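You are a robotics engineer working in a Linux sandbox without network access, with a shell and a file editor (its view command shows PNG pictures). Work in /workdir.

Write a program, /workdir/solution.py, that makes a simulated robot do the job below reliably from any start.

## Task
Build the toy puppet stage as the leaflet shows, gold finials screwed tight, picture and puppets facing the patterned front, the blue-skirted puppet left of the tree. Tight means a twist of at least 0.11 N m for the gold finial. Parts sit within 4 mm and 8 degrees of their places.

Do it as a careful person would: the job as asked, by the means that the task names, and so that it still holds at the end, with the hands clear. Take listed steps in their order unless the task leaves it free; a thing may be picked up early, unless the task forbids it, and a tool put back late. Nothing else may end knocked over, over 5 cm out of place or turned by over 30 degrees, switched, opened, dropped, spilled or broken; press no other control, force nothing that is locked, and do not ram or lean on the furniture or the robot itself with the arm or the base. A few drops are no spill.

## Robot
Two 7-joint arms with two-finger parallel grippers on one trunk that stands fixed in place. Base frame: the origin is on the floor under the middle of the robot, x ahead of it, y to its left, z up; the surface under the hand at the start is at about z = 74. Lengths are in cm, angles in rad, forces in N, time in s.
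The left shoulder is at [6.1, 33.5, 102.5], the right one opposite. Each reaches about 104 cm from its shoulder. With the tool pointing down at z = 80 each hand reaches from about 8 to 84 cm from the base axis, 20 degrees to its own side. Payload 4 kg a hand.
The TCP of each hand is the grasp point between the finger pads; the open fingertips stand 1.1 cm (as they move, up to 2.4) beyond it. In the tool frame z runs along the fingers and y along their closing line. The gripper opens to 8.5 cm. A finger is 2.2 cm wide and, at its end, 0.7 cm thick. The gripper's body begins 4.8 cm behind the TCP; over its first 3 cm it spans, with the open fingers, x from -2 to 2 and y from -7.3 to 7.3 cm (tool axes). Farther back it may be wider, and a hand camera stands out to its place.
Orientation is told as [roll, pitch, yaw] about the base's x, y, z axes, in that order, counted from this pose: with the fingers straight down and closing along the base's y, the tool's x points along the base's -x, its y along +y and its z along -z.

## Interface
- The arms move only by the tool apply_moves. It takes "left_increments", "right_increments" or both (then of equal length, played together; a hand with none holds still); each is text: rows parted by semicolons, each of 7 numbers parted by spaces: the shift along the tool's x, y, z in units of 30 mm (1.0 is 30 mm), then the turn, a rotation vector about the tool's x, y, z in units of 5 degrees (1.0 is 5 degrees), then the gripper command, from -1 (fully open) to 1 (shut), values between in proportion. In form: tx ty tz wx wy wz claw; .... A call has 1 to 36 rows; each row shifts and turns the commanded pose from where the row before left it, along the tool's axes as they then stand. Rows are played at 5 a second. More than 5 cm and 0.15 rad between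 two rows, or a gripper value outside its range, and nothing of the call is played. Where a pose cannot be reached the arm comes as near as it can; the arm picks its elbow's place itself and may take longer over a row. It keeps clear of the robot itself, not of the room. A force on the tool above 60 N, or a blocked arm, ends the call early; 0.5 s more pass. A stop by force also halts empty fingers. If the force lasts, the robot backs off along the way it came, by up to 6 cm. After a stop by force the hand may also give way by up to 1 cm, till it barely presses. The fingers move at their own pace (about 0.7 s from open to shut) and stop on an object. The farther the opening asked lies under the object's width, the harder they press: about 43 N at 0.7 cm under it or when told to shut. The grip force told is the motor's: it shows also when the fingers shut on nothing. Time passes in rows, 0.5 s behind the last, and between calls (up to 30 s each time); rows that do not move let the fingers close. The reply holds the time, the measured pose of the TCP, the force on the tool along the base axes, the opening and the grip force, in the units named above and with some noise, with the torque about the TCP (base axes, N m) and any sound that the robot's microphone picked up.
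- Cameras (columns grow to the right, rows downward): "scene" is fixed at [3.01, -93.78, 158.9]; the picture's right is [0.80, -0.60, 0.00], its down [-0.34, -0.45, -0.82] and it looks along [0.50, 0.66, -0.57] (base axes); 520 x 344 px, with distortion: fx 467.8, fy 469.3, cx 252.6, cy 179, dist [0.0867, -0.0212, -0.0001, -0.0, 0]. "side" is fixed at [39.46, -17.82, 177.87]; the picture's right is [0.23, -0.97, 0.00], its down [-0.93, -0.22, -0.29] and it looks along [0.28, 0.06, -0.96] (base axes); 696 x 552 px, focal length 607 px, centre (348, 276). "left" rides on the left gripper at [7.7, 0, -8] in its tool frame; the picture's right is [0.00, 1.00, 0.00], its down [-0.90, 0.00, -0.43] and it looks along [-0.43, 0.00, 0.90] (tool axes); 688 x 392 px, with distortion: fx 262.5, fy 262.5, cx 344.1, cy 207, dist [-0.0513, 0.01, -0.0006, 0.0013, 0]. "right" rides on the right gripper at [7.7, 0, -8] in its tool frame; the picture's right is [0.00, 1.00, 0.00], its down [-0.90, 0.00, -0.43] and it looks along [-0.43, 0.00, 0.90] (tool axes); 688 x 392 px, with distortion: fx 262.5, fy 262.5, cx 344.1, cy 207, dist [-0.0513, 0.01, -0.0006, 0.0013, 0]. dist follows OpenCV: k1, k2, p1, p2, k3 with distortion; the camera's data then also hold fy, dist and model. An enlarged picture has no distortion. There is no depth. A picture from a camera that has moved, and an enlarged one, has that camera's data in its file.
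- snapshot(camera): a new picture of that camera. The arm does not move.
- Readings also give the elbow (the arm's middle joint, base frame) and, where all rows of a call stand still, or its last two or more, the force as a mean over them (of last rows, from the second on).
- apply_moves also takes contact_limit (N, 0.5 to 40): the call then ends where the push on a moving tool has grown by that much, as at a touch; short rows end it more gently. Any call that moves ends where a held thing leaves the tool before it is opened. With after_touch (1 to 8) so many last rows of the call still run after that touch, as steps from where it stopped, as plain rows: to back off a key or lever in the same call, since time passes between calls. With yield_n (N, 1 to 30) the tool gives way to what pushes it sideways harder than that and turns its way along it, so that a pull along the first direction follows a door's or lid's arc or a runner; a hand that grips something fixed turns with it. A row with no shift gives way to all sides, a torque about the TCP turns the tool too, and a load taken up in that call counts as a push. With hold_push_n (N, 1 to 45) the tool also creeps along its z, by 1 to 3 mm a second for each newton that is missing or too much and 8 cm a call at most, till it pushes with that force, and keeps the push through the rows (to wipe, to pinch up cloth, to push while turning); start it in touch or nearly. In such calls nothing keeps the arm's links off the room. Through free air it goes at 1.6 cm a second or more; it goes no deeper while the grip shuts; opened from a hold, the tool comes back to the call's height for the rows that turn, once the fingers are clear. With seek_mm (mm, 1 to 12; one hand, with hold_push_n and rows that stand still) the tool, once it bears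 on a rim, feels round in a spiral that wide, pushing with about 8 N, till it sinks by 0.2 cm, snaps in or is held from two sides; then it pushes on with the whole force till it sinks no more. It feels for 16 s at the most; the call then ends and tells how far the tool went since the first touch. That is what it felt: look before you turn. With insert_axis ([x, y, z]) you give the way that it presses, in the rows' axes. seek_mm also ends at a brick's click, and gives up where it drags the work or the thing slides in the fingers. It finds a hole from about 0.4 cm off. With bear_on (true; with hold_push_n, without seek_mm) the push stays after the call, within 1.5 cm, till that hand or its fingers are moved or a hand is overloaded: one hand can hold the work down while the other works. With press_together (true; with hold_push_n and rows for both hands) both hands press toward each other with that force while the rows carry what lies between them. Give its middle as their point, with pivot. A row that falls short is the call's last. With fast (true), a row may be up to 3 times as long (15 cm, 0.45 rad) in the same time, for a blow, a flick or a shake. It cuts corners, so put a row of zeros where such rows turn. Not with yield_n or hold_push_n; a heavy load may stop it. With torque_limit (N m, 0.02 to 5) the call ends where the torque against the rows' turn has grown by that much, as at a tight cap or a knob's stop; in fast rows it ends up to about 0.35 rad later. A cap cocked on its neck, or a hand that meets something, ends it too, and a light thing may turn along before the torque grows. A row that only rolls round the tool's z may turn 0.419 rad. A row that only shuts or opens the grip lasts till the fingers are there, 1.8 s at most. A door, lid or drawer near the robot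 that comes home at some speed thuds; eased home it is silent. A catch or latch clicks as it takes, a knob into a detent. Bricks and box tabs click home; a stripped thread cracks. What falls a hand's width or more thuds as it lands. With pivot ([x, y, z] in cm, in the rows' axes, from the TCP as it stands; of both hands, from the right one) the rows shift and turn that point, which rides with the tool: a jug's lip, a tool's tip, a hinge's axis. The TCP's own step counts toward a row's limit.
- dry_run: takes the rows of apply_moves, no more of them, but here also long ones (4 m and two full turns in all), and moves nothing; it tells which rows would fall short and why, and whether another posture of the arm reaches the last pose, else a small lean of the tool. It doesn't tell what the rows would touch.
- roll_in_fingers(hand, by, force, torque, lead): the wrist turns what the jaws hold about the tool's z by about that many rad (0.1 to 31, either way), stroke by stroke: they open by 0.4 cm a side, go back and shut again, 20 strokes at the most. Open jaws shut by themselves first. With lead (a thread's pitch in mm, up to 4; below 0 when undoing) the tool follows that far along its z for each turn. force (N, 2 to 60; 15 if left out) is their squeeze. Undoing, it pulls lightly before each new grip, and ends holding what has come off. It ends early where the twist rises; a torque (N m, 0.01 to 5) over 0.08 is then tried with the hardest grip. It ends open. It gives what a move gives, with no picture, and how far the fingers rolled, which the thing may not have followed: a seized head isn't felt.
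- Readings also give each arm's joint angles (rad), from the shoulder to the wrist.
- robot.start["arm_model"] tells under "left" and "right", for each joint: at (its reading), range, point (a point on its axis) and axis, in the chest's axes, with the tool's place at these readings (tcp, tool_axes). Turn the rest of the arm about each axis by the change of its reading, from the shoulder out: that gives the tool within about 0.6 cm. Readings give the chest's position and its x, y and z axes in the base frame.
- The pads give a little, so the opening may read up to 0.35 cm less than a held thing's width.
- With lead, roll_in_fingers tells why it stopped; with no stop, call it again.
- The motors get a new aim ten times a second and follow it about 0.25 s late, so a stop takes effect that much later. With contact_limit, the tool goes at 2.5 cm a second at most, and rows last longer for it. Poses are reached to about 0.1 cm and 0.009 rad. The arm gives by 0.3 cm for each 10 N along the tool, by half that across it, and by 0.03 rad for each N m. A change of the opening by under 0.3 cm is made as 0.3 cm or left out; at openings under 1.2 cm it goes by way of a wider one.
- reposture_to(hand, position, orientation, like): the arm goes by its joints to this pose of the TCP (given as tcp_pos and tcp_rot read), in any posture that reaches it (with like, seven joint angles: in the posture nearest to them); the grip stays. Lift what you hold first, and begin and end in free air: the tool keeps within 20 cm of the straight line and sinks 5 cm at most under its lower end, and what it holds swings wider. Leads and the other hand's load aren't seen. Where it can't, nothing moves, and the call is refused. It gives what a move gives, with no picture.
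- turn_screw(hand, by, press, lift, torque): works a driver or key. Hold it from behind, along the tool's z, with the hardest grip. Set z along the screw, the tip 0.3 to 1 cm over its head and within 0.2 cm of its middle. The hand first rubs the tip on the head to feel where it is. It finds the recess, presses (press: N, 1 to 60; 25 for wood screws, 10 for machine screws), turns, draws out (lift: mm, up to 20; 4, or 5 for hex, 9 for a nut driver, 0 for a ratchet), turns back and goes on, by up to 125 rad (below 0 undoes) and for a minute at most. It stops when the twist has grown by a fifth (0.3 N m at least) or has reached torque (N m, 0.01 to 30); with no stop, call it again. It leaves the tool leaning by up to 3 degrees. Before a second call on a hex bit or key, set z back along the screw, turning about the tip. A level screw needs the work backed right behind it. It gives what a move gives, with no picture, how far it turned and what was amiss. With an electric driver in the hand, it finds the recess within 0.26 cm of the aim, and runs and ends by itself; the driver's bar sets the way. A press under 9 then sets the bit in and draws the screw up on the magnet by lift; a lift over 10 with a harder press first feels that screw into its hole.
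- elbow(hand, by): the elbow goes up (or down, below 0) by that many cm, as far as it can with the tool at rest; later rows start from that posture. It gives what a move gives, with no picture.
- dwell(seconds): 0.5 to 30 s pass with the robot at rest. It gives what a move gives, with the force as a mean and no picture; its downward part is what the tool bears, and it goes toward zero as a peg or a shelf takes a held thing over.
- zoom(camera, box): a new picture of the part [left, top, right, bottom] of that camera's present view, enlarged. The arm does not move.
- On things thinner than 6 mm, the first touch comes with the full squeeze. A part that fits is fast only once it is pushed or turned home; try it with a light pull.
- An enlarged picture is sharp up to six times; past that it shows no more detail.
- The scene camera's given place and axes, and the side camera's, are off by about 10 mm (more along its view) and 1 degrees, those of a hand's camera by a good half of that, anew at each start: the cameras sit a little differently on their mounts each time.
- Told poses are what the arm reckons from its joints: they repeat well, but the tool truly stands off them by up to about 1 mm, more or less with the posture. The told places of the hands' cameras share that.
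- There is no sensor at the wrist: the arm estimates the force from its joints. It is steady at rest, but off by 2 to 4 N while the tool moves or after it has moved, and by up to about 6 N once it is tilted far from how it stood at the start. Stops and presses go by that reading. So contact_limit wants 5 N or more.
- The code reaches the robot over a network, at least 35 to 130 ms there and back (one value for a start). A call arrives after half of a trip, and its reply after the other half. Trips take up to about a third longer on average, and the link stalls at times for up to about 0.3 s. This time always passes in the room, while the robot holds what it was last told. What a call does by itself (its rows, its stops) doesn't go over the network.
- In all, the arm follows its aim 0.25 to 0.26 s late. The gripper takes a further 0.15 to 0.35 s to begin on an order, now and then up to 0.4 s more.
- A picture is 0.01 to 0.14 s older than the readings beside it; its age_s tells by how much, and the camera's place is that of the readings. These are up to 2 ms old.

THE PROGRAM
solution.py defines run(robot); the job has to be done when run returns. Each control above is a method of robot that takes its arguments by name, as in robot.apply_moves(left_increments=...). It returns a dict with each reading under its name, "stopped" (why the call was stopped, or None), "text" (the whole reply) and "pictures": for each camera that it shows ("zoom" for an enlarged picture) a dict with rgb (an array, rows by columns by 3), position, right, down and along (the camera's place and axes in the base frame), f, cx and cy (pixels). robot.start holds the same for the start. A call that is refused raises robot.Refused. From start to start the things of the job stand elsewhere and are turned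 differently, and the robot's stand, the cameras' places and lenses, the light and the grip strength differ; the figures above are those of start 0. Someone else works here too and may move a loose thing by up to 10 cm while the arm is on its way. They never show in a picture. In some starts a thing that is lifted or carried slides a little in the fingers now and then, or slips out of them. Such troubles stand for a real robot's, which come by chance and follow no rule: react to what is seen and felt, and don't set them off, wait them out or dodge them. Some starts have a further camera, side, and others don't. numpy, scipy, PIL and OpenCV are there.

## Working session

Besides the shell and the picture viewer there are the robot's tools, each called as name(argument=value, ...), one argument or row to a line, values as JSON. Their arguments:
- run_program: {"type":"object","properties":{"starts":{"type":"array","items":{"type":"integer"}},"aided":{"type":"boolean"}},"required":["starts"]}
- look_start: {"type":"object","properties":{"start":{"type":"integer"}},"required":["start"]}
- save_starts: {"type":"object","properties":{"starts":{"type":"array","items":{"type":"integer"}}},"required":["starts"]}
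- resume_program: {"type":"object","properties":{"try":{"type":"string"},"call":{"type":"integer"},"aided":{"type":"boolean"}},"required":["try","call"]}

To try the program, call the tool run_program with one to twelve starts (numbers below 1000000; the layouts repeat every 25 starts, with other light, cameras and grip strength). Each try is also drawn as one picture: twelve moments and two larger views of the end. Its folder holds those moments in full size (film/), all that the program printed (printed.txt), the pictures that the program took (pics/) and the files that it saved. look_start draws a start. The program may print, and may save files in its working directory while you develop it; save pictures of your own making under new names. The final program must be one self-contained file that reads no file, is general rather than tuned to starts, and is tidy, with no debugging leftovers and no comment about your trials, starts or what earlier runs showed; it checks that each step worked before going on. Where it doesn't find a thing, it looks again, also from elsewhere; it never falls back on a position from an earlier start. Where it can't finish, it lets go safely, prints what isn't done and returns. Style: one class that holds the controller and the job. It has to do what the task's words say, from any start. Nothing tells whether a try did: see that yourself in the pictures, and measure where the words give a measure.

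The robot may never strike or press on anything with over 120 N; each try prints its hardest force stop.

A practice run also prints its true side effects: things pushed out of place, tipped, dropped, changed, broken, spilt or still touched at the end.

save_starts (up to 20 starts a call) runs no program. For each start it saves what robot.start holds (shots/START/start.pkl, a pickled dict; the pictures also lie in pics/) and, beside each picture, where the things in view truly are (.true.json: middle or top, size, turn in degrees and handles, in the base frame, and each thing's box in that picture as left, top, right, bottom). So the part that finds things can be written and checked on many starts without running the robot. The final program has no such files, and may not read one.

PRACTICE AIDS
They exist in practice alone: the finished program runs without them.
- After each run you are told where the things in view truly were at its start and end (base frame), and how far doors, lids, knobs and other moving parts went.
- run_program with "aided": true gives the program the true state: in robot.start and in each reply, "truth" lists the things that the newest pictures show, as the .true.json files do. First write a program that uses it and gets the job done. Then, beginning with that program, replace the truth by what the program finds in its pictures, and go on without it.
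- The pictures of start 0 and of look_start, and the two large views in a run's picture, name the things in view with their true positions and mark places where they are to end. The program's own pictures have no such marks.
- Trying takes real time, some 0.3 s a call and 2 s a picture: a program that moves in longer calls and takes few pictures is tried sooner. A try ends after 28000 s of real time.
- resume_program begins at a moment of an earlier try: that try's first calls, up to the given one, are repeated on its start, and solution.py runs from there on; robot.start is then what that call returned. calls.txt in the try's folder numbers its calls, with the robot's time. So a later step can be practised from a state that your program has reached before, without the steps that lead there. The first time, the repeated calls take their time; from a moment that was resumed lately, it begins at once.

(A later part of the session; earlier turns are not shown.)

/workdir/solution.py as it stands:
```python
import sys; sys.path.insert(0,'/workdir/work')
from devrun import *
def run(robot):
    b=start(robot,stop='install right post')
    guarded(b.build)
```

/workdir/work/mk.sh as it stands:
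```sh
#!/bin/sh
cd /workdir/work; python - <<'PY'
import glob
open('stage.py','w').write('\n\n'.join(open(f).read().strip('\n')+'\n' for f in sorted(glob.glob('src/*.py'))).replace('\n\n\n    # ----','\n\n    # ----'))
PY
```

```bash
cd /workdir/work && sed -n 760,1120p src/f_job.py
```

```text
    def meetings(self, giver, part, grip):
        """Poses of a hand in which the other can take a part from it, with what each costs."""
        goals = []
        for rotation in Rotation.from_quat(self.dice.normal(size=(1500, 4))).as_matrix():
            frame = pose(self.dice.uniform(*MEETING_SPACE), rotation) @ pose(-part.form.middle)
            tools = {giver: frame @ inv(part.in_hand), OTHER[giver]: frame @ grip.pose}
            if tools["left"][1, 2] < tools["right"][1, 2] - 0.6:
                cost = sum(self.meeting_cost(hand, tool, part) for hand, tool in tools.items())
                if cost < np.inf:
                    goals.append((3 * cost, tools[giver]))
        return goals

    def hand_over(self, giver, part):
        """Passes a part to the other hand, in a grip that suits its place. Gives that hand."""
        taker, first = OTHER[giver], part.grip
        grip = takeover(inv(part.in_hand), first.width, self.placing_grips(taker, part))[1]
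        if grip is None:
            raise RuntimeError(f"the {taker} hand has no room to take the {part.name} over")
        self.park(taker)
        self.travel(giver, self.meetings(giver, part, grip))
        self.grasp(taker, part, grip, np.eye(4))
        part.passing = False
        self.release(giver, first)
        return taker

    # ------------------------------------------------------------------------------ placing

    def junctions(self, part):
        """For each tip, two rings of six marks round it and one round its mouth."""
        ring = lathe([(0.7, 0)], count=6)
        return [np.vstack([tip + ring + 0.3 * Z, tip + ring + 1.6 * Z, mouth + ring])
                for tip, mouth in zip(place(part.pose, part.use.tips), self.mouths(part))]

    def junction_photos(self, hand, part):
        eye, views = self.camera(hand)[:3, 3], []
        balls = np.vstack([self.robot_balls(side) for side in HANDS])
        lens = Record(pose=self.camera(hand), cover=np.full((392, 688), np.inf),
                      **vars(self.lenses[hand]))
        for k, marks in enumerate(self.junctions(part)):
            if (norm(eye - marks[0]) < 62 and pixels(lens, marks)[2].all()
                    and self.visible(eye, marks, balls) > 0.3):
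                views.append(self.photo(hand, np.vstack([marks, marks[-6:] - 1.5 * Z])))
                views[-1].junction, views[-1].sight = k, unit(eye - marks.mean(0))
        return views

    def sightings(self, hand, part, tip):
        """Pictures of a whole part, and close ones of where it goes in.

        If a tip is given, the other hand moves until that tip was seen from two sides.
        """
        observer, corners = OTHER[hand], self.corners(part)
        corners = np.vstack([corners + 1.5 * Z, corners - 3 * Z])
        wholes, details = [self.photo(hand, corners)], self.junction_photos(hand, part)
        for moves_left in (0,) if tip is None else (3, 2, 1, 0):
            more = self.junction_photos(observer, part)
            if more or tip is None:
                wholes.append(self.photo(observer, corners))
            details += more
            sights = [view.sight for view in details if view.junction == tip]
            if (not moves_left or len(wholes) > 1 and doubt(sights) < CROSSED
                    or not self.watch(observer, self.junctions(part)[tip], sights, len(wholes) == 1)):
                break
        return wholes, details

    def stage_freedoms(self, part, afresh):
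        """How the stage may have shifted, and within it the parts that take another."""
        floor = self.parts["floor"]
        group = [item for item in (self.tidy(floor) if afresh else self.group(floor))
                 if item is not part]
        freedoms = [(group, floor.pose, np.multiply(RESTING, 3 if afresh else 1))]
        for support in group:
            if support.name in part.supports and support is not floor:
                riders = [item for item in group
                          if len(part.supports) == 1 and support.name in item.supports]
                freedoms.append(([support, *riders], support.pose, SWAYING))
        return freedoms

    def held_freedoms(self, hand, part, share):
        """How a held part may have shifted between the pads, and rolled if it is round."""
        return [([part], self.tool(hand) @ pose(Z), np.multiply(PINCHED, share)),
                *(([part], part.pose @ axle, np.multiply(ROLLING, share)) for axle in part.use.axles)]

    def follow_slide(self, hand, part, views):
        """Finds a held part anew if it has slid or swung between the pads."""
        tool, parts = self.tool(hand), self.known()
        pad, closing = tool @ pose(Z), tool[:3, 1]
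        best = trial(part, part.pose, (pad, PINCHED), views, parts, (0.6, 0.3))
        for swing, shift in ((0.3, 2.4), (1.0, 3.6)):
            frames = [about(pad[:3, 3], angle * closing) @ part.pose for angle in spaced(swing, 0.1)]
            shifts = grid(spaced(shift, 0.3), [0], spaced(shift, 0.3)) @ tool[:3, :3].T
            slid = trial(part, match(part.form, views, frames, shifts, closing)[1], (pad, PINCHED),
                         views, parts, (0.6, 0.3))
            if slid.score > best.score + 0.15:
                best, part.pose = slid, slid.pose
            if best.fit > 0.45:
                return

    def measure(self, hand, part, tip=None):
        """Measures a held part against what it goes into; afresh and closely at a given tip."""
        wholes, details = self.sightings(hand, part, tip)
        tool, afresh = self.tool(hand), tip is not None
        if afresh:
            askew = turn_of(inv(tool) @ part.pose @ part.grip.pose) * (1, 0, 1)
            square = about(place(part.pose, part.form.middle), -tool[:3, :3] @ askew) @ part.pose
            for axle in part.use.axles:
                square = facing_as(square @ axle, part.pose @ axle) @ inv(axle)
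            part.pose = square
        self.follow_slide(hand, part, wholes)
        freedoms = self.stage_freedoms(part, afresh)
        fit(self.held_freedoms(hand, part, 1 if afresh else 0.3) + freedoms, wholes + details,
            self.known(), (0.6, 0.3, 0.12) if afresh else (0.3, 0.12))
        part.in_hand = inv(tool) @ part.pose
        if part.fit < 0.25:
            raise RuntimeError(f"the {part.name} could not be made out in the fingers")
        if borne_out(freedoms[0][0]) < 0.3:
            raise RuntimeError("the stage is not where it was")

    def sunk(self, part):
        """How far each tip stands under its mouth; far below zero if it is beside it."""
        offsets = self.mouths(part) - place(part.pose, part.use.tips)
        return np.where(norm(offsets[:, :2], axis=1) < 0.8, offsets[:, 2], -np.inf)

    def poise(self, hand, part, k, offset):
        """Holds one tip of a part just over its mouth. Of two, that on the hand's side leads."""
        tips, goal = part.use.tips, self.entry(part, part.spin)
        if len(tips) == 2:
            goal = goal @ pose(rotation=turn(-SIDE[hand] * LEAD / np.ptp(tips[:, 1]) * X))
        point = self.mouths(part)[k] + offset
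        goal = shifted(goal, point - place(goal, tips[k])) @ inv(part.in_hand)
        rise = (point - place(part.pose, tips[k]))[2]
        if rise > 0.15:
            self.slide(hand, within_reach(self.arms[hand], shifted(self.tool(hand), rise * Z)), 0.3)
        if apart(self.tool(hand), goal)[0] > 1.5:
            hover = self.parts["floor"].pose[:3, :3] @ part.use.hover
            self.slide(hand, shifted(goal, hover - offset), 0.5)
            self.feel(hand, goal)
        return goal, point

    def enter(self, hand, part):
        """Brings each tip of a held part into its mouth, one after the other."""
        tips = range(len(part.use.tips))[::SIDE[hand]]
        self.measure(hand, part, tips[0])
        for k in tips:
            for offset in TRIAL_OFFSETS:
                if self.sunk(part)[k] > 0.25:
                    break
                self.slide(hand, self.poise(hand, part, k, 0.4 * Z)[0], 0.3)
                self.measure(hand, part, k)
                offset = self.parts["floor"].pose[:3, :3] @ offset
                self.settle(hand, *self.poise(hand, part, k, 0.3 * Z + offset))
                self.feel(hand, shifted(self.tool(hand), -0.8 * Z), 0.12)
                self.measure(hand, part)
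            if self.sunk(part)[k] < 0.25:
                raise RuntimeError(f"the {part.name} would not go in")

    def lower(self, hand, part):
        """Levels a part that has entered and lowers it home."""
        home = part.use.depth - part.use.short
        for _ in range(3):
            entry = self.entry(part, part.spin)
            sunk = entry[2, 3] - part.pose[2, 3]
            for depth in np.r_[np.arange(sunk + 0.3, home - 1, 4.0), max(home - 0.4, sunk)]:
                self.feel(hand, shifted(entry, -depth * Z) @ inv(part.in_hand), 0.35)
            self.feel(hand, shifted(self.tool(hand), -0.6 * Z), 0.12)
            self.measure(hand, part)
            if self.sunk(part).min() > home - 0.25:
                return
        raise RuntimeError(f"the {part.name} would not go home")

    def release(self, hand, grip):
        self.held[hand] = None
        self.set_jaws(hand, grip.width + 2 * min(grip.gap, SMALL_GAP))
        far, near = self.approach(hand, self.tool(hand), grip)
        self.play(hand, line(self.tool(hand), near, 0.8) + line(near, far))

    def check(self, hand, part, short=0.0):
        """Makes sure that a part which has been let go sits in its place, or `short` above it."""
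        floor = self.parts["floor"]
        for tip in (None, 0):
            wholes, details = self.sightings(hand, part, tip)
            freedoms = self.stage_freedoms(part, tip is not None)
            fit([([part], part.pose, LOOSE), *freedoms], wholes + details, self.known())
            seat = floor.pose @ part.seat
            if part.use.twins > 2:
                part.pose = facing_as(part.pose, seat)
            if (part.fit > 0.25 and apart(part.pose, seat)[1] < 0.12
                    and self.sunk(part).min() > part.use.depth - short - 0.25):
                part.base, floor.packings[0][part.name] = "floor", shifted(part.seat, short * Z)
                return
        raise RuntimeError(f"the {part.name} does not sit in its place")

    # ----------------------------------------------------------------------------- screwing

    def choose_stroke(self, part, frame):
        """The hand, grip and longest run of stances in which a finial can be turned clockwise."""
        others, options = self.known(part) + self.room, []
        for count in (31, 21, 16, 11, 6):
            for hand, grip, first in itertools.product(HANDS, part.use.grips, np.arange(12) * 0.26):
                stances = np.array([pose(angle * PITCH / (2 * np.pi) * Z, turn((first + angle) * Z))
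                                    for angle in -STROKE_STEP * np.arange(count)])
                arm, tools = self.arms[hand], frame @ stances @ grip.pose
                if norm(wrist_of(arm, tools), axis=1).max() > arm.reach - 1:
                    continue
                joints = easiest(arm, tools[count // 2])
                trails = [] if joints is None else [
                    follow(arm, joints, half) for half in (tools[count // 2::-1], tools[count // 2:])]
                if trails and all(trail is not None for trail in trails):
                    options.append((strain(arm, np.vstack(trails)).max() + grip.cost / 2,
                                    hand, grip, stances))
            for cost, hand, grip, stances in sorted(options, key=lambda option: option[0]):
                balls = carried(hand_balls(grip.width + 2 * grip.gap), frame @ stances @ grip.pose)
                if cost < 4 and clearance(balls, others).min() > 0.15:
                    return hand, grip, stances
            options.clear()
        raise RuntimeError(f"neither hand can turn the {part.name}")

    def stroke(self, hand, part, squeeze, tools):
        """Grips a finial, turns it through some poses, lets go and turns back."""
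        width = part.use.grips[0].width
        self.settle(hand, tools[0], part.pose[:3, 3], 0.07)
        self.set_jaws(hand, width - squeeze)
        if self.state[hand + "_opening"] < width - 0.25:
            raise RuntimeError(f"the {part.name} is not between the fingers")
        self.play(hand, tools[1:])
        self.set_jaws(hand, width + 1.0)
        self.play(hand, tools[apart(np.array(tools), self.tool(hand))[1].argmin()::-1])

    def flutes(self, hand, part):
        """Measures a finial between the open fingers. Gives the ripple of its flutes."""
        view = self.photo(hand, self.corners(part))
        fit([([part], part.pose, CENTRING)], [view], self.known())
        if part.fit < 0.3:
            raise RuntimeError(f"the {part.name} is not between the fingers")
        return fluting(view, part)

    def screw(self, part):
        """Turns a finial down its thread in a light grip, in short strokes toward the end, until its
        flutes no longer follow the fingers. A little turn in a firm grip then adds to that twist."""
        floor, period = self.parts["floor"], 2 * np.pi / FLUTES
        hand, grip, stances = self.choose_stroke(part, upright(floor.pose @ part.seat))
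        part.pose = facing_as(part.pose, floor.pose @ part.seat)
        self.reach_for(hand, part, grip, stances[0], part.pose @ stances @ grip.pose)
        part.pose = upright(part.pose)
        ripple, slips = self.flutes(hand, part), 0
        for _ in range(int(1.3 * THREAD / (SHORT_STROKE * STROKE_STEP))):
            shortest = SHORT_STROKE - (slips > 0 and part.turned > THREAD + 0.55)
            steps = int(np.clip((THREAD - part.turned) / STROKE_STEP, shortest, len(stances) - 1))
            angle = steps * STROKE_STEP
            self.stroke(hand, part, FIRM if slips else LIGHT,
                        list(part.pose @ stances[:steps + 1] @ grip.pose))
            part.turned += angle
            part.pose = shifted(part.pose, -angle * PITCH / (2 * np.pi) * Z * (part.turned < THREAD))
            floor.packings[0][part.name] = shifted(
                part.seat, max(1 - part.turned / THREAD, 0) * part.use.short * Z)
            before, ripple = ripple, self.flutes(hand, part)
            lag = (angle - np.angle(np.vdot(before, ripple)) / FLUTES + 0.1) % period - 0.1
            part.turned -= lag
            if slips and (lag < 0.2 or slips > 1):
                self.release(hand, grip)
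                return self.check(hand, part)
            if lag > 0.2:
                slips += part.turned > THREAD
                part.turned = max(part.turned, THREAD + 0.1)
        raise RuntimeError(f"the {part.name} does not get tight")

    # ------------------------------------------------------------------------------ the job

    def install(self, part):
        self.need(self.parts["floor"], part)
        if part.base != "floor":
            hand, places = self.holding(part) or self.pick(part), self.place_stances(part)
            if part.passing:
                hand = self.hand_over(hand, part)
            part.spin = (self.cheapest(hand, part, part.grip, places)[1] or places[0]).spin
            self.travel(hand, [(0, self.hover(part, part.spin) @ inv(part.in_hand))])
            self.enter(hand, part)
            self.lower(hand, part)
            self.release(hand, part.grip)
            self.check(hand, part, part.use.short)
            part.turned = 0.0
        if part.kind == "finial":
            self.screw(part)
        part.done = True

    def inspect(self):
        """Looks at the finished stage once more, and closely at any part that seems amiss."""
        floor = self.parts["floor"]
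        self.need(floor)
        views = self.overlook()
        self.tidy(floor)
        self.confirm(floor, views)
        self.need(floor)
        for part in self.group(floor):
            if part is not floor and borne_out([part]) < 0.35:
                part.done = False
                self.check("left", part)
                part.done = True

    def retreat(self, hand):
        """Draws a hand back from its work: an empty one along its fingers, a full one upward."""
        arm, part, tool = self.arms[hand], self.held[hand], self.tool(hand)
        if part:
            self.slide(hand, within_reach(arm, shifted(tool, self.lift_of(part))))
            self.park(hand)
        elif self.jaws[hand] < WIDEST:
            self.set_jaws(hand, max(self.jaws[hand], self.state[hand + "_opening"] + SMALL_GAP))
            self.feel(hand, within_reach(arm, tool @ pose(-8 * Z)))

    def recover(self):
        """Clears the hands, looks over the table and searches for whatever has moved."""
        for hand in HANDS:
            self.retreat(hand)
        views = self.overlook()
        for part in self.known():
            if not part.base and part.pose is not None and not self.holding(part):
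                self.confirm(part, views)
        self.find([part for part in self.missing() if not part.use], self.search)
        self.find([part for part in self.missing() if part.use], self.rummage)

    def persist(self, step, *arguments):
        """Tries a step until it works. Tells whether it did."""
        for attempt in range(ATTEMPTS):
            try:
                if attempt:
                    self.recover()
                step(*arguments)
                return True
            except (RuntimeError, self.robot.Refused) as trouble:
                print(trouble)
        return False

    def withdraw(self, hand):
        """Puts back what a hand still holds, and takes the hand away."""
        part = self.held[hand]
        self.retreat(hand)
        if part:
            goal = part.haunts[0] @ inv(part.in_hand)
            self.travel(hand, [(0, shifted(goal, 3.5 * Z))])
            self.feel(hand, shifted(goal, -0.5 * Z), 0.2)
            self.release(hand, part.grip)
        self.park(hand)

    def build(self):
        parts = [self.parts[name] for name, *_ in STEPS]
        if self.persist(self.survey) and all(self.persist(self.install, part) for part in parts):
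            self.persist(self.inspect)
        for hand in sorted(HANDS, key=lambda hand: self.held[hand] is not None):
            self.persist(self.withdraw, hand)
        undone = [part.name for part in parts if not part.done]
        print("Not done: " + ", ".join(undone) if undone else "The stage is built.")


def run(robot):
    StageBuilder(robot).build()
```

```bash
cd /workdir/work && sed -n 70,125p src/f_job.py; cat mock.py
```

```text
        """A whole arm with its load, as a few large balls in the base frame."""
        balls = self.load_balls(hand)
        _, spread = np.unique((balls[:, :3] / 4).round(), axis=0, return_index=True)
        balls = np.vstack([balls[balls[:, 3] >= 2], balls[spread] * (1, 1, 1, 0) + (0, 0, 0, 2.5)])
        return np.vstack([carried(balls, self.tool(hand))[0],
                          link_balls(self.arms[hand], self.joints(hand))])

    def robot_balls(self, hand):
        balls = carried(hand_balls(self.state[hand + "_opening"]), self.tool(hand))[0]
        return np.vstack([balls, link_balls(self.arms[hand], self.joints(hand))])

    # ------------------------------------------------------------------------------- moving

    def call(self, control, **arguments):
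        self.state = reply = {**self.state, **getattr(self.robot, control)(**arguments)}
        for hand, part in self.held.items():
            if part and reply[hand + "_opening"] < 0.5 * part.grip.width:
                self.held[hand], part.pose = None, None
                raise RuntimeError(f"the {part.name} slipped out of the fingers")
            if part:
                part.pose = self.tool(hand) @ part.in_hand
        return reply

    def play(self, hand, poses, **limits):
        """Takes a hand through poses, one a row. Tells whether nothing stopped it."""
        claw = np.clip(1 - 2 * self.jaws[hand] / WIDEST, -1, 1)
        if poses:
            poses = line(self.tool(hand), poses[0], 4.9, 0.145) + poses[1:]
        steps = [inv(here) @ there for here, there in zip([self.tool(hand), *poses], poses)]
        rows = [" ".join(f"{value:.5f}" for value in (*step[:3, 3] / 3,
                                                      *np.degrees(turn_of(step)) / 5, claw))
                for step in steps + [np.eye(4)]]
        for first in range(0, len(rows), 36):
            increments = {hand + "_increments": ";".join(rows[first:first + 36])}
            if self.call("apply_moves", **increments, **limits)["stopped"]:
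                return False
        return True

    def set_jaws(self, hand, opening):
        self.jaws[hand] = opening
        self.play(hand, [])

    def slide(self, hand, goal, step=0.6):
        self.play(hand, line(self.tool(hand), goal, step, step / 12))

    def feel(self, hand, goal, step=0.4):
        """Goes straight and gently toward a pose. Tells whether it got there without a touch."""
        for _ in range(8):
            before = self.tool(hand)
            if self.play(hand, line(before, goal, step, step / 12), contact_limit=TOUCH):
                return True
            if apart(before, self.tool(hand))[0] < 0.25 + step:
                break
        return False

    def settle(self, hand, goal, point, tolerance=0.025):
"""kinematic mock: checks planning on all layouts without pictures"""
import sys,time,copy,traceback
from off import *
import stage
class Fake:
    class Refused(Exception): pass
    def __init__(s,n):
        s.start=pickle.load(open('/workdir/shots/%d/start.pkl'%n,'rb')); st=s.start
        chest=pose(st['chest position'],np.transpose(st['chest axes']))
        s.arms={h:arm_of(st['arm_model'][h],chest) for h in HANDS}; s.q={h:np.array(st[h+'_joint angles']) for h in HANDS}
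        s.cmd={h:forward(s.arms[h],s.q[h])[0] for h in HANDS}; s.open={h:8.5 for h in HANDS}; s.t=0; s.width={h:0 for h in HANDS}; s.calls=0; s.worst=0; s.elbows=0; s.reps=0; s.wide={h:Record(**{**vars(a),'low':a.low-.1,'high':a.high+.1}) for h,a in s.arms.items()}
    def reply(s,stopped=None):
        r=dict(stopped=stopped,time=s.t,text='')
        for h in HANDS:
            T=forward(s.arms[h],s.q[h])[0]; r[h+'_tcp_pos']=T[:3,3]; r[h+'_tcp_rot']=Rotation.from_matrix(T[:3,:3]@TOOL_DOWN).as_euler('xyz'); r[h+'_joint angles']=s.q[h].copy(); r[h+'_opening']=s.open[h]; r[h+'_torque']=r[h+'_ft_force']=np.zeros(3)
        return r
    def elbow(s,hand,by):
        a=s.arms[hand]; q=s.q[hand]; s.t+=2; s.elbows+=1
        z0=forward(a,q)[1][3,2]
        for _ in range(200):
            if forward(a,q)[1][3,2]>z0+by: break
            T,P,A=forward(a,q); J=np.c_[np.cross(A,T[:3,3]-P),30*A].T; n=np.linalg.svd(J)[2][-1]*.02
            up=[forward(a,q+k*n)[1][3,2]-P[3,2] for k in(1,-1)]
            if max(up)<.002: break
            t=follow(a,q+n*(1 if up[0]>up[1] else -1),[s.cmd[hand]])
            if t is None or (np.minimum(t[-1]-a.low,a.high-t[-1])<.07).any(): break
            q=t[-1]
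        s.q[hand]=q; return s.reply()
    def reposture_to(s,hand,position,orientation,like):
        s.t+=15; s.reps+=1; s.q[hand]=np.array(like); s.cmd[hand]=forward(s.arms[hand],s.q[hand])[0]; return s.reply()
    def apply_moves(s,**kw):
        s.calls+=1
        for h in HANDS:
            if h+'_increments' not in kw: continue
            rows=[np.array(r.split(),float) for r in kw[h+'_increments'].split(';')]; assert len(rows)<=36
            for r in rows:
                assert norm(r[:3])*3<=5 and np.radians(norm(r[3:6])*5)<=(.419 if norm(r[3:5])<1e-4 else .15),r
                goal=s.cmd[h]@pose(r[:3]*3,turn(np.radians(r[3:6]*5))); tr=follow(s.wide[h],s.q[h],line(s.cmd[h],goal,.6,.025)+[goal])
                if tr is None: print('   !! falls short',h,s.q[h]); return s.reply()
                s.q[h]=tr[-1]; s.cmd[h]=goal; s.t+=max(.2,norm(r[:3])*3/2.5 if 'contact_limit' in kw else 0); s.worst=max(s.worst,strain(s.arms[h],s.q[h]))
                w=max((1-r[6])/2*8.5,s.width[h]); 
                if abs(w-s.open[h])>.3 and len(rows)==1: s.t+=.8
                s.open[h]=w
        s.t+=.65; return s.reply()
RANGES={'leaflet':((10,19),(-4,5),(-11,8)),'post holder':((-4.5,9),(26,35),(-36,36)),'figure holder':((-3,9),(-37.5,-28),(-24,24)),'gable':((-16,-9),(1,14),(-24,24)),'trunk':((-18,-14),(-28,-20),(-18,10)),'right finial':((-20,-4),(18,38),(-36,36)),'left finial':((-20,-2),(32,44),(-36,36))}
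def random_layout(T,rng):
    F=T['floor']; out={'floor':F}; P=[Record(form=SHAPES['floor'],pose=F)]
    for k,r in RANGES.items():
        form=SHAPES[k.split()[-1] if 'finial' in k else k]
        for _ in range(999):
            x,y,a=(rng.uniform(*v) for v in r); G=F@pose((x,y,0),turn(np.radians(a)*Z)); G[2,3]=T[k][2,3]
            if 'finial' in k and rng.random()<.3: G=shifted(G,turn(rng.uniform(0,7)*Z)@X*rng.uniform(3,10))
            Q=[Record(form=form,pose=G)]+[Record(form=SHAPES[n if n in SHAPES else n.split()[-1]],pose=G@S) for n,S in PACKINGS.get(k,[{}])[0].items()]
            sk=np.insert(np.vstack([place(q.pose,q.form.skin) for q in Q]),3,0,axis=1)
            if clearance(sk,P)>(1.5 if 'finial' in k else .3) and all(clearance(np.insert(place(p.pose,p.form.skin),3,0,axis=1),Q)>.3 for p in P): break
        out[k]=G; P+=Q
    return out
class Mock(StageBuilder):
    def __init__(s,n):
        super().__init__(Fake(n%25)); s.n=n; s.state=s.robot.reply(); s.bias={h:np.zeros(3) for h in HANDS}; s.pics=0; s.log=[]
        P=layout(n); by=lambda k:[p.pose for p in P if p.kind==k]; T={k:by(k)[0] for k in('floor','post holder','figure holder','gable','trunk')}
        T['right finial'],T['left finial']=by('finial'); rng=np.random.default_rng(n)
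        T['leaflet']=T['floor']@pose((rng.uniform(14,17),rng.uniform(-3,3),-2.4),turn(rng.uniform(-.15,.15)*Z)); s.T=T
        if n>=1000: s.T=random_layout(T,rng)
    def photo(s,hand,points=None): s.pics+=1; return Record(hand=hand,pose=s.camera(hand))
    def search(s,part,views):
        part.pose=s.T[part.name].copy(); part.fit=1
        if part.packings: part.packings=[dict(part.packings[0])]; s.tidy(part)
        return True
    def stroke(s,hand,part,sq,tools):
        super().stroke(hand,part,sq,tools); part.true=min(getattr(part,'true',0)+(len(tools)-1)*STROKE_STEP,THREAD+.7)
    def flutes(s,hand,part): return np.array([np.exp(1j*FLUTES*getattr(part,'true',0))])
    def confirm(s,*a): pass
    def choose_stroke(s,part,f):
        t=time.process_time(); r=super().choose_stroke(part,f); s.robot.width[r[0]]=2.5; s.log.append('      stroke %s n %d z %s %.1fs'%(r[0],len(r[2]),r[1].pose[:3,2].round(2),time.process_time()-t)); return r
    def spot(s,hand,part,*a): s.pics+=1
    def grasp(s,hand,part,grip,stance):
        s.robot.width[hand]=grip.width; super().grasp(hand,part,grip,stance)
    def choose_grip(s,part,anyhow):
        t=time.process_time(); p=super().choose_grip(part,anyhow)
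        if p is None: return p
        p.cost=p.grip.cost
        if not part.fallen and (anyhow or p.grip.gap<1): print('   NOTE',part.name,anyhow,p.passing,p.grip.gap)
        T=s.entry(part,0)@p.grip.pose; T=inv(s.parts['floor'].pose)@T
        s.log.append('%-13s %-5s cost %4.1f at %s z %s cam %s  %.1fs'%(part.name,p.hand,p.cost,p.grip.pose[:3,3].round(1),T[:3,2].round(2),T[:3,0].round(1),time.process_time()-t)); return p
    def watch(s,hand,marks,earlier,needed):
        t=time.process_time(); t0=s.robot.t; ok=super().watch(hand,marks,earlier,needed); d=s.camera(hand)[:3,3]-marks.mean(0)
        s.log.append('      watch %s az %4.0f el %2.0f d %2.0f seen %.2f own %d  %.1fs cpu %.1f'%(hand,np.degrees(np.arctan2(d[1],d[0])),np.degrees(np.arcsin(d[2]/norm(d))),norm(d),s.visible(s.camera(hand)[:3,3],marks,s.robot_balls(OTHER[hand])),len(earlier),s.robot.t-t0,time.process_time()-t)+' %s doubt %.1f'%(ok,doubt([*earlier,unit(d)]))); return ok
    def check(s,hand,part,short=0):
        f=s.parts['floor']; f.packings[0][part.name]=shifted(part.seat,short*Z); s.tidy(f)
    def release(s,hand,*a):
        s.robot.width[hand]=0; super().release(hand,*a)
def nofit(freedoms,*a,**k):
    for g,_,_ in freedoms:
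        for p in g: p.fit=1; p.seen=20
stage.fit=nofit; stage.trial=lambda p,f,*a:Record(pose=f,score=1.5,fit=.7); stage.match=lambda form,views,frames,*a,**k:(0,frames[len(frames)//2]); stage.template=lambda *a,**k:0; stage.agreement=lambda *a:[1]
def note(*a):
    e=sys.exc_info()[1]
    if e is not None: print('   TROUBLE',e,'<'.join(f.name for f in traceback.extract_tb(e.__traceback__)[::-1][:6]))
stage.print=note
if __name__=='__main__':
    for n in eval(sys.argv[1]):
        t=time.process_time(); m=Mock(n); err=''
        try: m.build()
        except Exception as e: err=repr(e)+' '+'<'.join(f.name for f in traceback.extract_tb(e.__traceback__)[::-1])+(traceback.format_exc() if not isinstance(e,RuntimeError) else '')
        if len(sys.argv)>2: print('\n'.join(m.log))
        print(n,'sim %.0f s, calls %d pics %d cpu %.0f strain %.1f elbows %d reps %d'%(m.robot.t,m.robot.calls,m.pics,time.process_time()-t,m.robot.worst,m.robot.elbows,m.robot.reps),sum(p.done for p in m.parts.values()),err,m.log[-1] if err and m.log else '',flush=True)
```

```bash
cd /workdir/work && export OMP_NUM_THREADS=1 OPENBLAS_NUM_THREADS=1 && sh mk.sh && timeout 560 python mock.py "range(25)" 2>&1 | tail -40
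```

```text
0 sim 1108 s, calls 424 pics 280 cpu 22 strain 2.6 elbows 6 reps 0 12  
1 sim 1325 s, calls 426 pics 277 cpu 25 strain 3.4 elbows 13 reps 13 12  
2 sim 1181 s, calls 420 pics 273 cpu 23 strain 2.6 elbows 8 reps 6 12  
3 sim 1387 s, calls 423 pics 277 cpu 23 strain 2.9 elbows 15 reps 17 12  
4 sim 1121 s, calls 423 pics 276 cpu 18 strain 2.5 elbows 12 reps 0 12  
5 sim 1306 s, calls 430 pics 281 cpu 20 strain 2.5 elbows 8 reps 12 12  
6 sim 1553 s, calls 421 pics 276 cpu 18 strain 2.5 elbows 10 reps 30 12  
7 sim 1078 s, calls 418 pics 283 cpu 17 strain 3.4 elbows 8 reps 0 12  
8 sim 1481 s, calls 424 pics 276 cpu 19 strain 2.6 elbows 7 reps 25 12  
9 sim 1371 s, calls 423 pics 283 cpu 16 strain 2.5 elbows 12 reps 17 12  
10 sim 1164 s, calls 425 pics 276 cpu 19 strain 3.3 elbows 22 reps 0 12  
11 sim 1151 s, calls 425 pics 272 cpu 17 strain 2.6 elbows 17 reps 0 12  
12 sim 1180 s, calls 425 pics 282 cpu 18 strain 3.3 elbows 5 reps 5 12  
13 sim 1132 s, calls 426 pics 280 cpu 18 strain 3.1 elbows 11 reps 0 12  
14 sim 1124 s, calls 425 pics 282 cpu 17 strain 2.5 elbows 10 reps 0 12  
15 sim 1393 s, calls 422 pics 273 cpu 19 strain 3.3 elbows 10 reps 20 12  
16 sim 1282 s, calls 424 pics 275 cpu 18 strain 3.3 elbows 6 reps 12 12  
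17 sim 1342 s, calls 419 pics 281 cpu 15 strain 2.5 elbows 8 reps 17 12  
18 sim 1113 s, calls 423 pics 277 cpu 16 strain 2.5 elbows 12 reps 0 12  
19 sim 1481 s, calls 424 pics 278 cpu 18 strain 2.6 elbows 8 reps 24 12  
20 sim 1362 s, calls 423 pics 281 cpu 16 strain 2.6 elbows 14 reps 16 12  
21 sim 1367 s, calls 425 pics 272 cpu 20 strain 3.3 elbows 12 reps 16 12  
22 sim 1114 s, calls 421 pics 273 cpu 20 strain 3.3 elbows 13 reps 0 12  
23 sim 1193 s, calls 427 pics 279 cpu 18 strain 3.8 elbows 15 reps 3 12  
24 sim 1351 s, calls 423 pics 275 cpu 18 strain 2.6 elbows 7 reps 17 12  
```

```bash
cd /workdir/work && export OMP_NUM_THREADS=1 OPENBLAS_NUM_THREADS=1 && (timeout 570 python mock.py "range(0,13)" v > m0.txt 2>&1 &  timeout 570 python mock.py "range(13,25)" v > m1.txt 2>&1; wait); cat m0.txt m1.txt | grep -E "^gable|NOTE|TROUBLE"; cat m0.txt m1.txt | grep -E "^(trunk|backdrop)"
```

```text
gable         right cost  1.3 at [ 0.  -0.3  4.6] z [ 0.    0.34 -0.94] cam [0.  0.9 0.3]  0.0s
gable         right cost  1.3 at [ 0.  -0.3  4.6] z [ 0.    0.34 -0.94] cam [0.  0.9 0.3]  0.0s
gable         right cost  1.3 at [ 0.  -0.3  4.6] z [ 0.    0.34 -0.94] cam [0.  0.9 0.3]  0.0s
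gable         right cost  1.8 at [ 0.  -0.6  5.4] z [ 0.    0.34 -0.94] cam [0.  0.9 0.3]  0.1s
gable         right cost  1.3 at [ 0.  -0.3  4.6] z [ 0.    0.34 -0.94] cam [0.  0.9 0.3]  0.0s
gable         right cost  1.3 at [ 0.  -0.3  4.6] z [ 0.    0.34 -0.94] cam [0.  0.9 0.3]  0.0s
gable         right cost  1.3 at [ 0.  -0.3  4.6] z [ 0.    0.34 -0.94] cam [0.  0.9 0.3]  0.0s
gable         right cost  1.3 at [ 0.  -0.3  4.6] z [ 0.    0.34 -0.94] cam [0.  0.9 0.3]  0.0s
gable         right cost  1.3 at [ 0.  -0.3  4.6] z [ 0.    0.34 -0.94] cam [0.  0.9 0.3]  0.0s
gable         right cost  1.3 at [ 0.  -0.3  4.6] z [ 0.    0.34 -0.94] cam [0.  0.9 0.3]  0.0s
gable         right cost  1.3 at [ 0.  -0.3  4.6] z [ 0.    0.34 -0.94] cam [0.  0.9 0.3]  0.0s
gable         right cost  1.3 at [ 0.  -0.3  4.6] z [ 0.    0.34 -0.94] cam [0.  0.9 0.3]  0.0s
gable         right cost  1.3 at [ 0.  -0.3  4.6] z [ 0.    0.34 -0.94] cam [0.  0.9 0.3]  0.0s
gable         right cost  1.3 at [ 0.  -0.3  4.6] z [ 0.    0.34 -0.94] cam [0.  0.9 0.3]  0.0s
gable         right cost  1.3 at [ 0.  -0.3  4.6] z [ 0.    0.34 -0.94] cam [0.  0.9 0.3]  0.0s
gable         right cost  1.3 at [ 0.  -0.3  4.6] z [ 0.    0.34 -0.94] cam [0.  0.9 0.3]  0.0s
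gable         right cost  2.5 at [ 0.  -0.9  5.3] z [ 0.    0.5  -0.87] cam [0.  0.9 0.5]  0.1s
gable         right cost  1.3 at [ 0.  -0.3  4.6] z [ 0.    0.34 -0.94] cam [0.  0.9 0.3]  0.0s
gable         right cost  1.3 at [ 0.  -0.3  4.6] z [ 0.    0.34 -0.94] cam [0.  0.9 0.3]  0.0s
gable         right cost  1.3 at [ 0.  -0.3  4.6] z [ 0.    0.34 -0.94] cam [0.  0.9 0.3]  0.0s
gable         right cost  1.3 at [ 0.  -0.3  4.6] z [ 0.    0.34 -0.94] cam [0.  0.9 0.3]  0.0s
gable         right cost  1.3 at [ 0.  -0.3  4.6] z [ 0.    0.34 -0.94] cam [0.  0.9 0.3]  0.0s
gable         right cost  1.3 at [ 0.  -0.3  4.6] z [ 0.    0.34 -0.94] cam [0.  0.9 0.3]  0.0s
gable         right cost  2.5 at [ 0.  -0.9  5.3] z [ 0.    0.5  -0.87] cam [0.  0.9 0.5]  0.0s
gable         right cost  1.3 at [ 0.  -0.3  4.6] z [ 0.    0.34 -0.94] cam [0.  0.9 0.3]  0.0s
backdrop      right cost  2.5 at [ 0.   1.2 12.6] z [-0.    0.5  -0.87] cam [-0.   0.9  0.5]  0.2s
trunk         right cost  0.0 at [0.  0.  1.4] z [ 0.  0. -1.] cam [-0.  1.  0.]  0.3s
backdrop      right cost  2.0 at [ 0.   0.6 13.7] z [-0.    0.5  -0.87] cam [-0.   0.9  0.5]  0.1s
trunk         right cost  0.0 at [0.  0.  1.4] z [ 0.  0. -1.] cam [-0.  1.  0.]  0.5s
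backdrop      right cost  2.0 at [ 0.   0.6 13.7] z [-0.    0.5  -0.87] cam [-0.   0.9  0.5]  0.1s
trunk         right cost  0.0 at [0.  0.  1.4] z [ 0.  0. -1.] cam [-0.  1.  0.]  0.4s
backdrop      right cost  2.7 at [ 0.   3.3 11.3] z [-0.    0.34 -0.94] cam [-0.   0.9  0.3]  0.2s
trunk         right cost  0.0 at [0.  0.  1.4] z [ 0.  0. -1.] cam [-0.  1.  0.]  0.5s
backdrop      right cost  2.5 at [ 0.   1.2 12.6] z [-0.    0.5  -0.87] cam [-0.   0.9  0.5]  0.2s
trunk         right cost  0.0 at [0.  0.  1.4] z [ 0.  0. -1.] cam [-0.  1.  0.]  0.5s
backdrop      right cost  2.0 at [ 0.   0.6 13.7] z [-0.    0.5  -0.87] cam [-0.   0.9  0.5]  0.1s
trunk         right cost  0.0 at [0.  0.  1.4] z [ 0.  0. -1.] cam [-0.  1.  0.]  0.5s
backdrop      right cost  2.3 at [ 0.   1.3 11.3] z [-0.    0.34 -0.94] cam [-0.   0.9  0.3]  0.2s
trunk         right cost  0.0 at [0.  0.  1.4] z [ 0.  0. -1.] cam [-0.  1.  0.]  0.4s
backdrop      right cost  2.3 at [ 0.   1.3 11.3] z [-0.    0.34 -0.94] cam [-0.   0.9  0.3]  0.2s
trunk         right cost  0.0 at [0.  0.  1.4] z [ 0.  0. -1.] cam [-0.  1.  0.]  0.4s
backdrop      right cost  2.0 at [ 0.   0.6 13.7] z [-0.    0.5  -0.87] cam [-0.   0.9  0.5]  0.1s
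trunk         right cost  0.0 at [0.  0.  1.4] z [ 0.  0. -1.] cam [-0.  1.  0.]  0.4s
backdrop      right cost  2.3 at [ 0.   1.3 11.3] z [-0.    0.34 -0.94] cam [-0.   0.9  0.3]  0.2s
trunk         right cost  0.0 at [0.  0.  1.4] z [ 0.  0. -1.] cam [-0.  1.  0.]  0.4s
backdrop      right cost  2.3 at [ 0.   1.3 11.3] z [-0.    0.34 -0.94] cam [-0.   0.9  0.3]  0.2s
trunk         right cost  0.0 at [0.  0.  1.4] z [ 0.  0. -1.] cam [-0.  1.  0.]  0.3s
backdrop      right cost  2.7 at [ 0.   3.3 11.3] z [-0.    0.34 -0.94] cam [ 0.  -0.9 -0.3]  0.1s
trunk         right cost  0.0 at [0.  0.  1.4] z [ 0.  0. -1.] cam [-0.  1.  0.]  0.4s
backdrop      right cost  2.7 at [ 0.   3.3 11.3] z [-0.    0.34 -0.94] cam [-0.   0.9  0.3]  0.1s
trunk         right cost  0.0 at [0.  0.  1.4] z [ 0.  0. -1.] cam [-0.  1.  0.]  0.3s
backdrop      right cost  2.0 at [ 0.   0.6 13.7] z [-0.    0.5  -0.87] cam [-0.   0.9  0.5]  0.1s
trunk         right cost  0.0 at [0.  0.  1.4] z [ 0.  0. -1.] cam [-0.  1.  0.]  0.3s
backdrop      right cost  2.0 at [ 0.   0.6 13.7] z [-0.    0.5  -0.87] cam [-0.   0.9  0.5]  0.1s
trunk         right cost  0.0 at [0.  0.  1.4] z [ 0.  0. -1.] cam [-0.  1.  0.]  0.4s
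backdrop      right cost  2.0 at [ 0.   0.6 13.7] z [-0.    0.5  -0.87] cam [-0.   0.9  0.5]  0.1s
trunk         right cost  0.0 at [0.  0.  1.4] z [ 0.  0. -1.] cam [-0.  1.  0.]  0.4s
backdrop      right cost  2.0 at [ 0.   0.6 13.7] z [-0.    0.5  -0.87] cam [-0.   0.9  0.5]  0.1s
trunk         right cost  0.0 at [0.  0.  1.4] z [ 0.  0. -1.] cam [0. 1. 0.]  0.5s
backdrop      right cost  2.3 at [ 0.   1.3 11.3] z [-0.    0.34 -0.94] cam [-0.   0.9  0.3]  0.2s
trunk         right cost  0.0 at [0.  0.  1.4] z [ 0.  0. -1.] cam [-0.  1.  0.]  0.4s
backdrop      right cost  2.0 at [ 0.   0.6 13.7] z [-0.    0.5  -0.87] cam [-0.   0.9  0.5]  0.1s
trunk         right cost  0.0 at [0.  0.  1.4] z [ 0.  0. -1.] cam [-0.  1.  0.]  0.4s
backdrop      right cost  2.0 at [ 0.   0.6 13.7] z [-0.    0.5  -0.87] cam [-0.   0.9  0.5]  0.1s
trunk         right cost  0.0 at [0.  0.  1.4] z [ 0.  0. -1.] cam [-0.  1.  0.]  0.5s
backdrop      right cost  1.3 at [ 0.   0.4 13.6] z [-0.    0.34 -0.94] cam [-0.   0.9  0.3]  0.2s
trunk         right cost  0.0 at [0.  0.  1.4] z [ 0.  0. -1.] cam [-0.  1.  0.]  0.4s
backdrop      right cost  2.0 at [ 0.   0.6 13.7] z [-0.    0.5  -0.87] cam [-0.   0.9  0.5]  0.1s
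trunk         right cost  0.0 at [0.  0.  1.4] z [ 0.  0. -1.] cam [-0.  1.  0.]  0.4s
backdrop      right cost  2.0 at [ 0.   0.6 13.7] z [-0.    0.5  -0.87] cam [-0.   0.9  0.5]  0.1s
trunk         right cost  0.0 at [0.  0.  1.4] z [ 0.  0. -1.] cam [-0.  1.  0.]  0.4s
backdrop      right cost  2.0 at [ 0.   0.6 13.7] z [-0.    0.5  -0.87] cam [-0.   0.9  0.5]  0.1s
trunk         right cost  0.0 at [0.  0.  1.4] z [ 0.  0. -1.] cam [-0.  1.  0.]  0.3s
backdrop      right cost  2.5 at [ 0.   1.2 12.6] z [-0.    0.5  -0.87] cam [-0.   0.9  0.5]  0.1s
trunk         right cost  0.0 at [0.  0.  1.4] z [ 0.  0. -1.] cam [-0.  1.  0.]  0.3s
```

```bash
cd /workdir/work && export OMP_NUM_THREADS=1 OPENBLAS_NUM_THREADS=1 && awk 'length>104' stage.py; python - <<'E'
import ast,re
src=open('stage.py').read(); t=ast.parse(src)
names=[]
for n in ast.walk(t):
    if isinstance(n,(ast.FunctionDef,)): names.append(n.name)
for n in t.body:
    if isinstance(n,ast.Assign):
        for x in ast.walk(n.targets[0]):
            if isinstance(x,ast.Name): names.append(x.id)
for n in set(names):
    if len(re.findall(r'\b'+n+r'\b',src))<2: print('unused',n)
E
python -m pyflakes stage.py 2>&1 | head; cp stage.py ../solution.py; rm -rf src_049; cp -r src src_049; (nice -n 19 python mock.py "range(1050,1130)" > m2.txt 2>&1 &)
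```

```text
unused __init__
python3.13: No module named pyflakes
```

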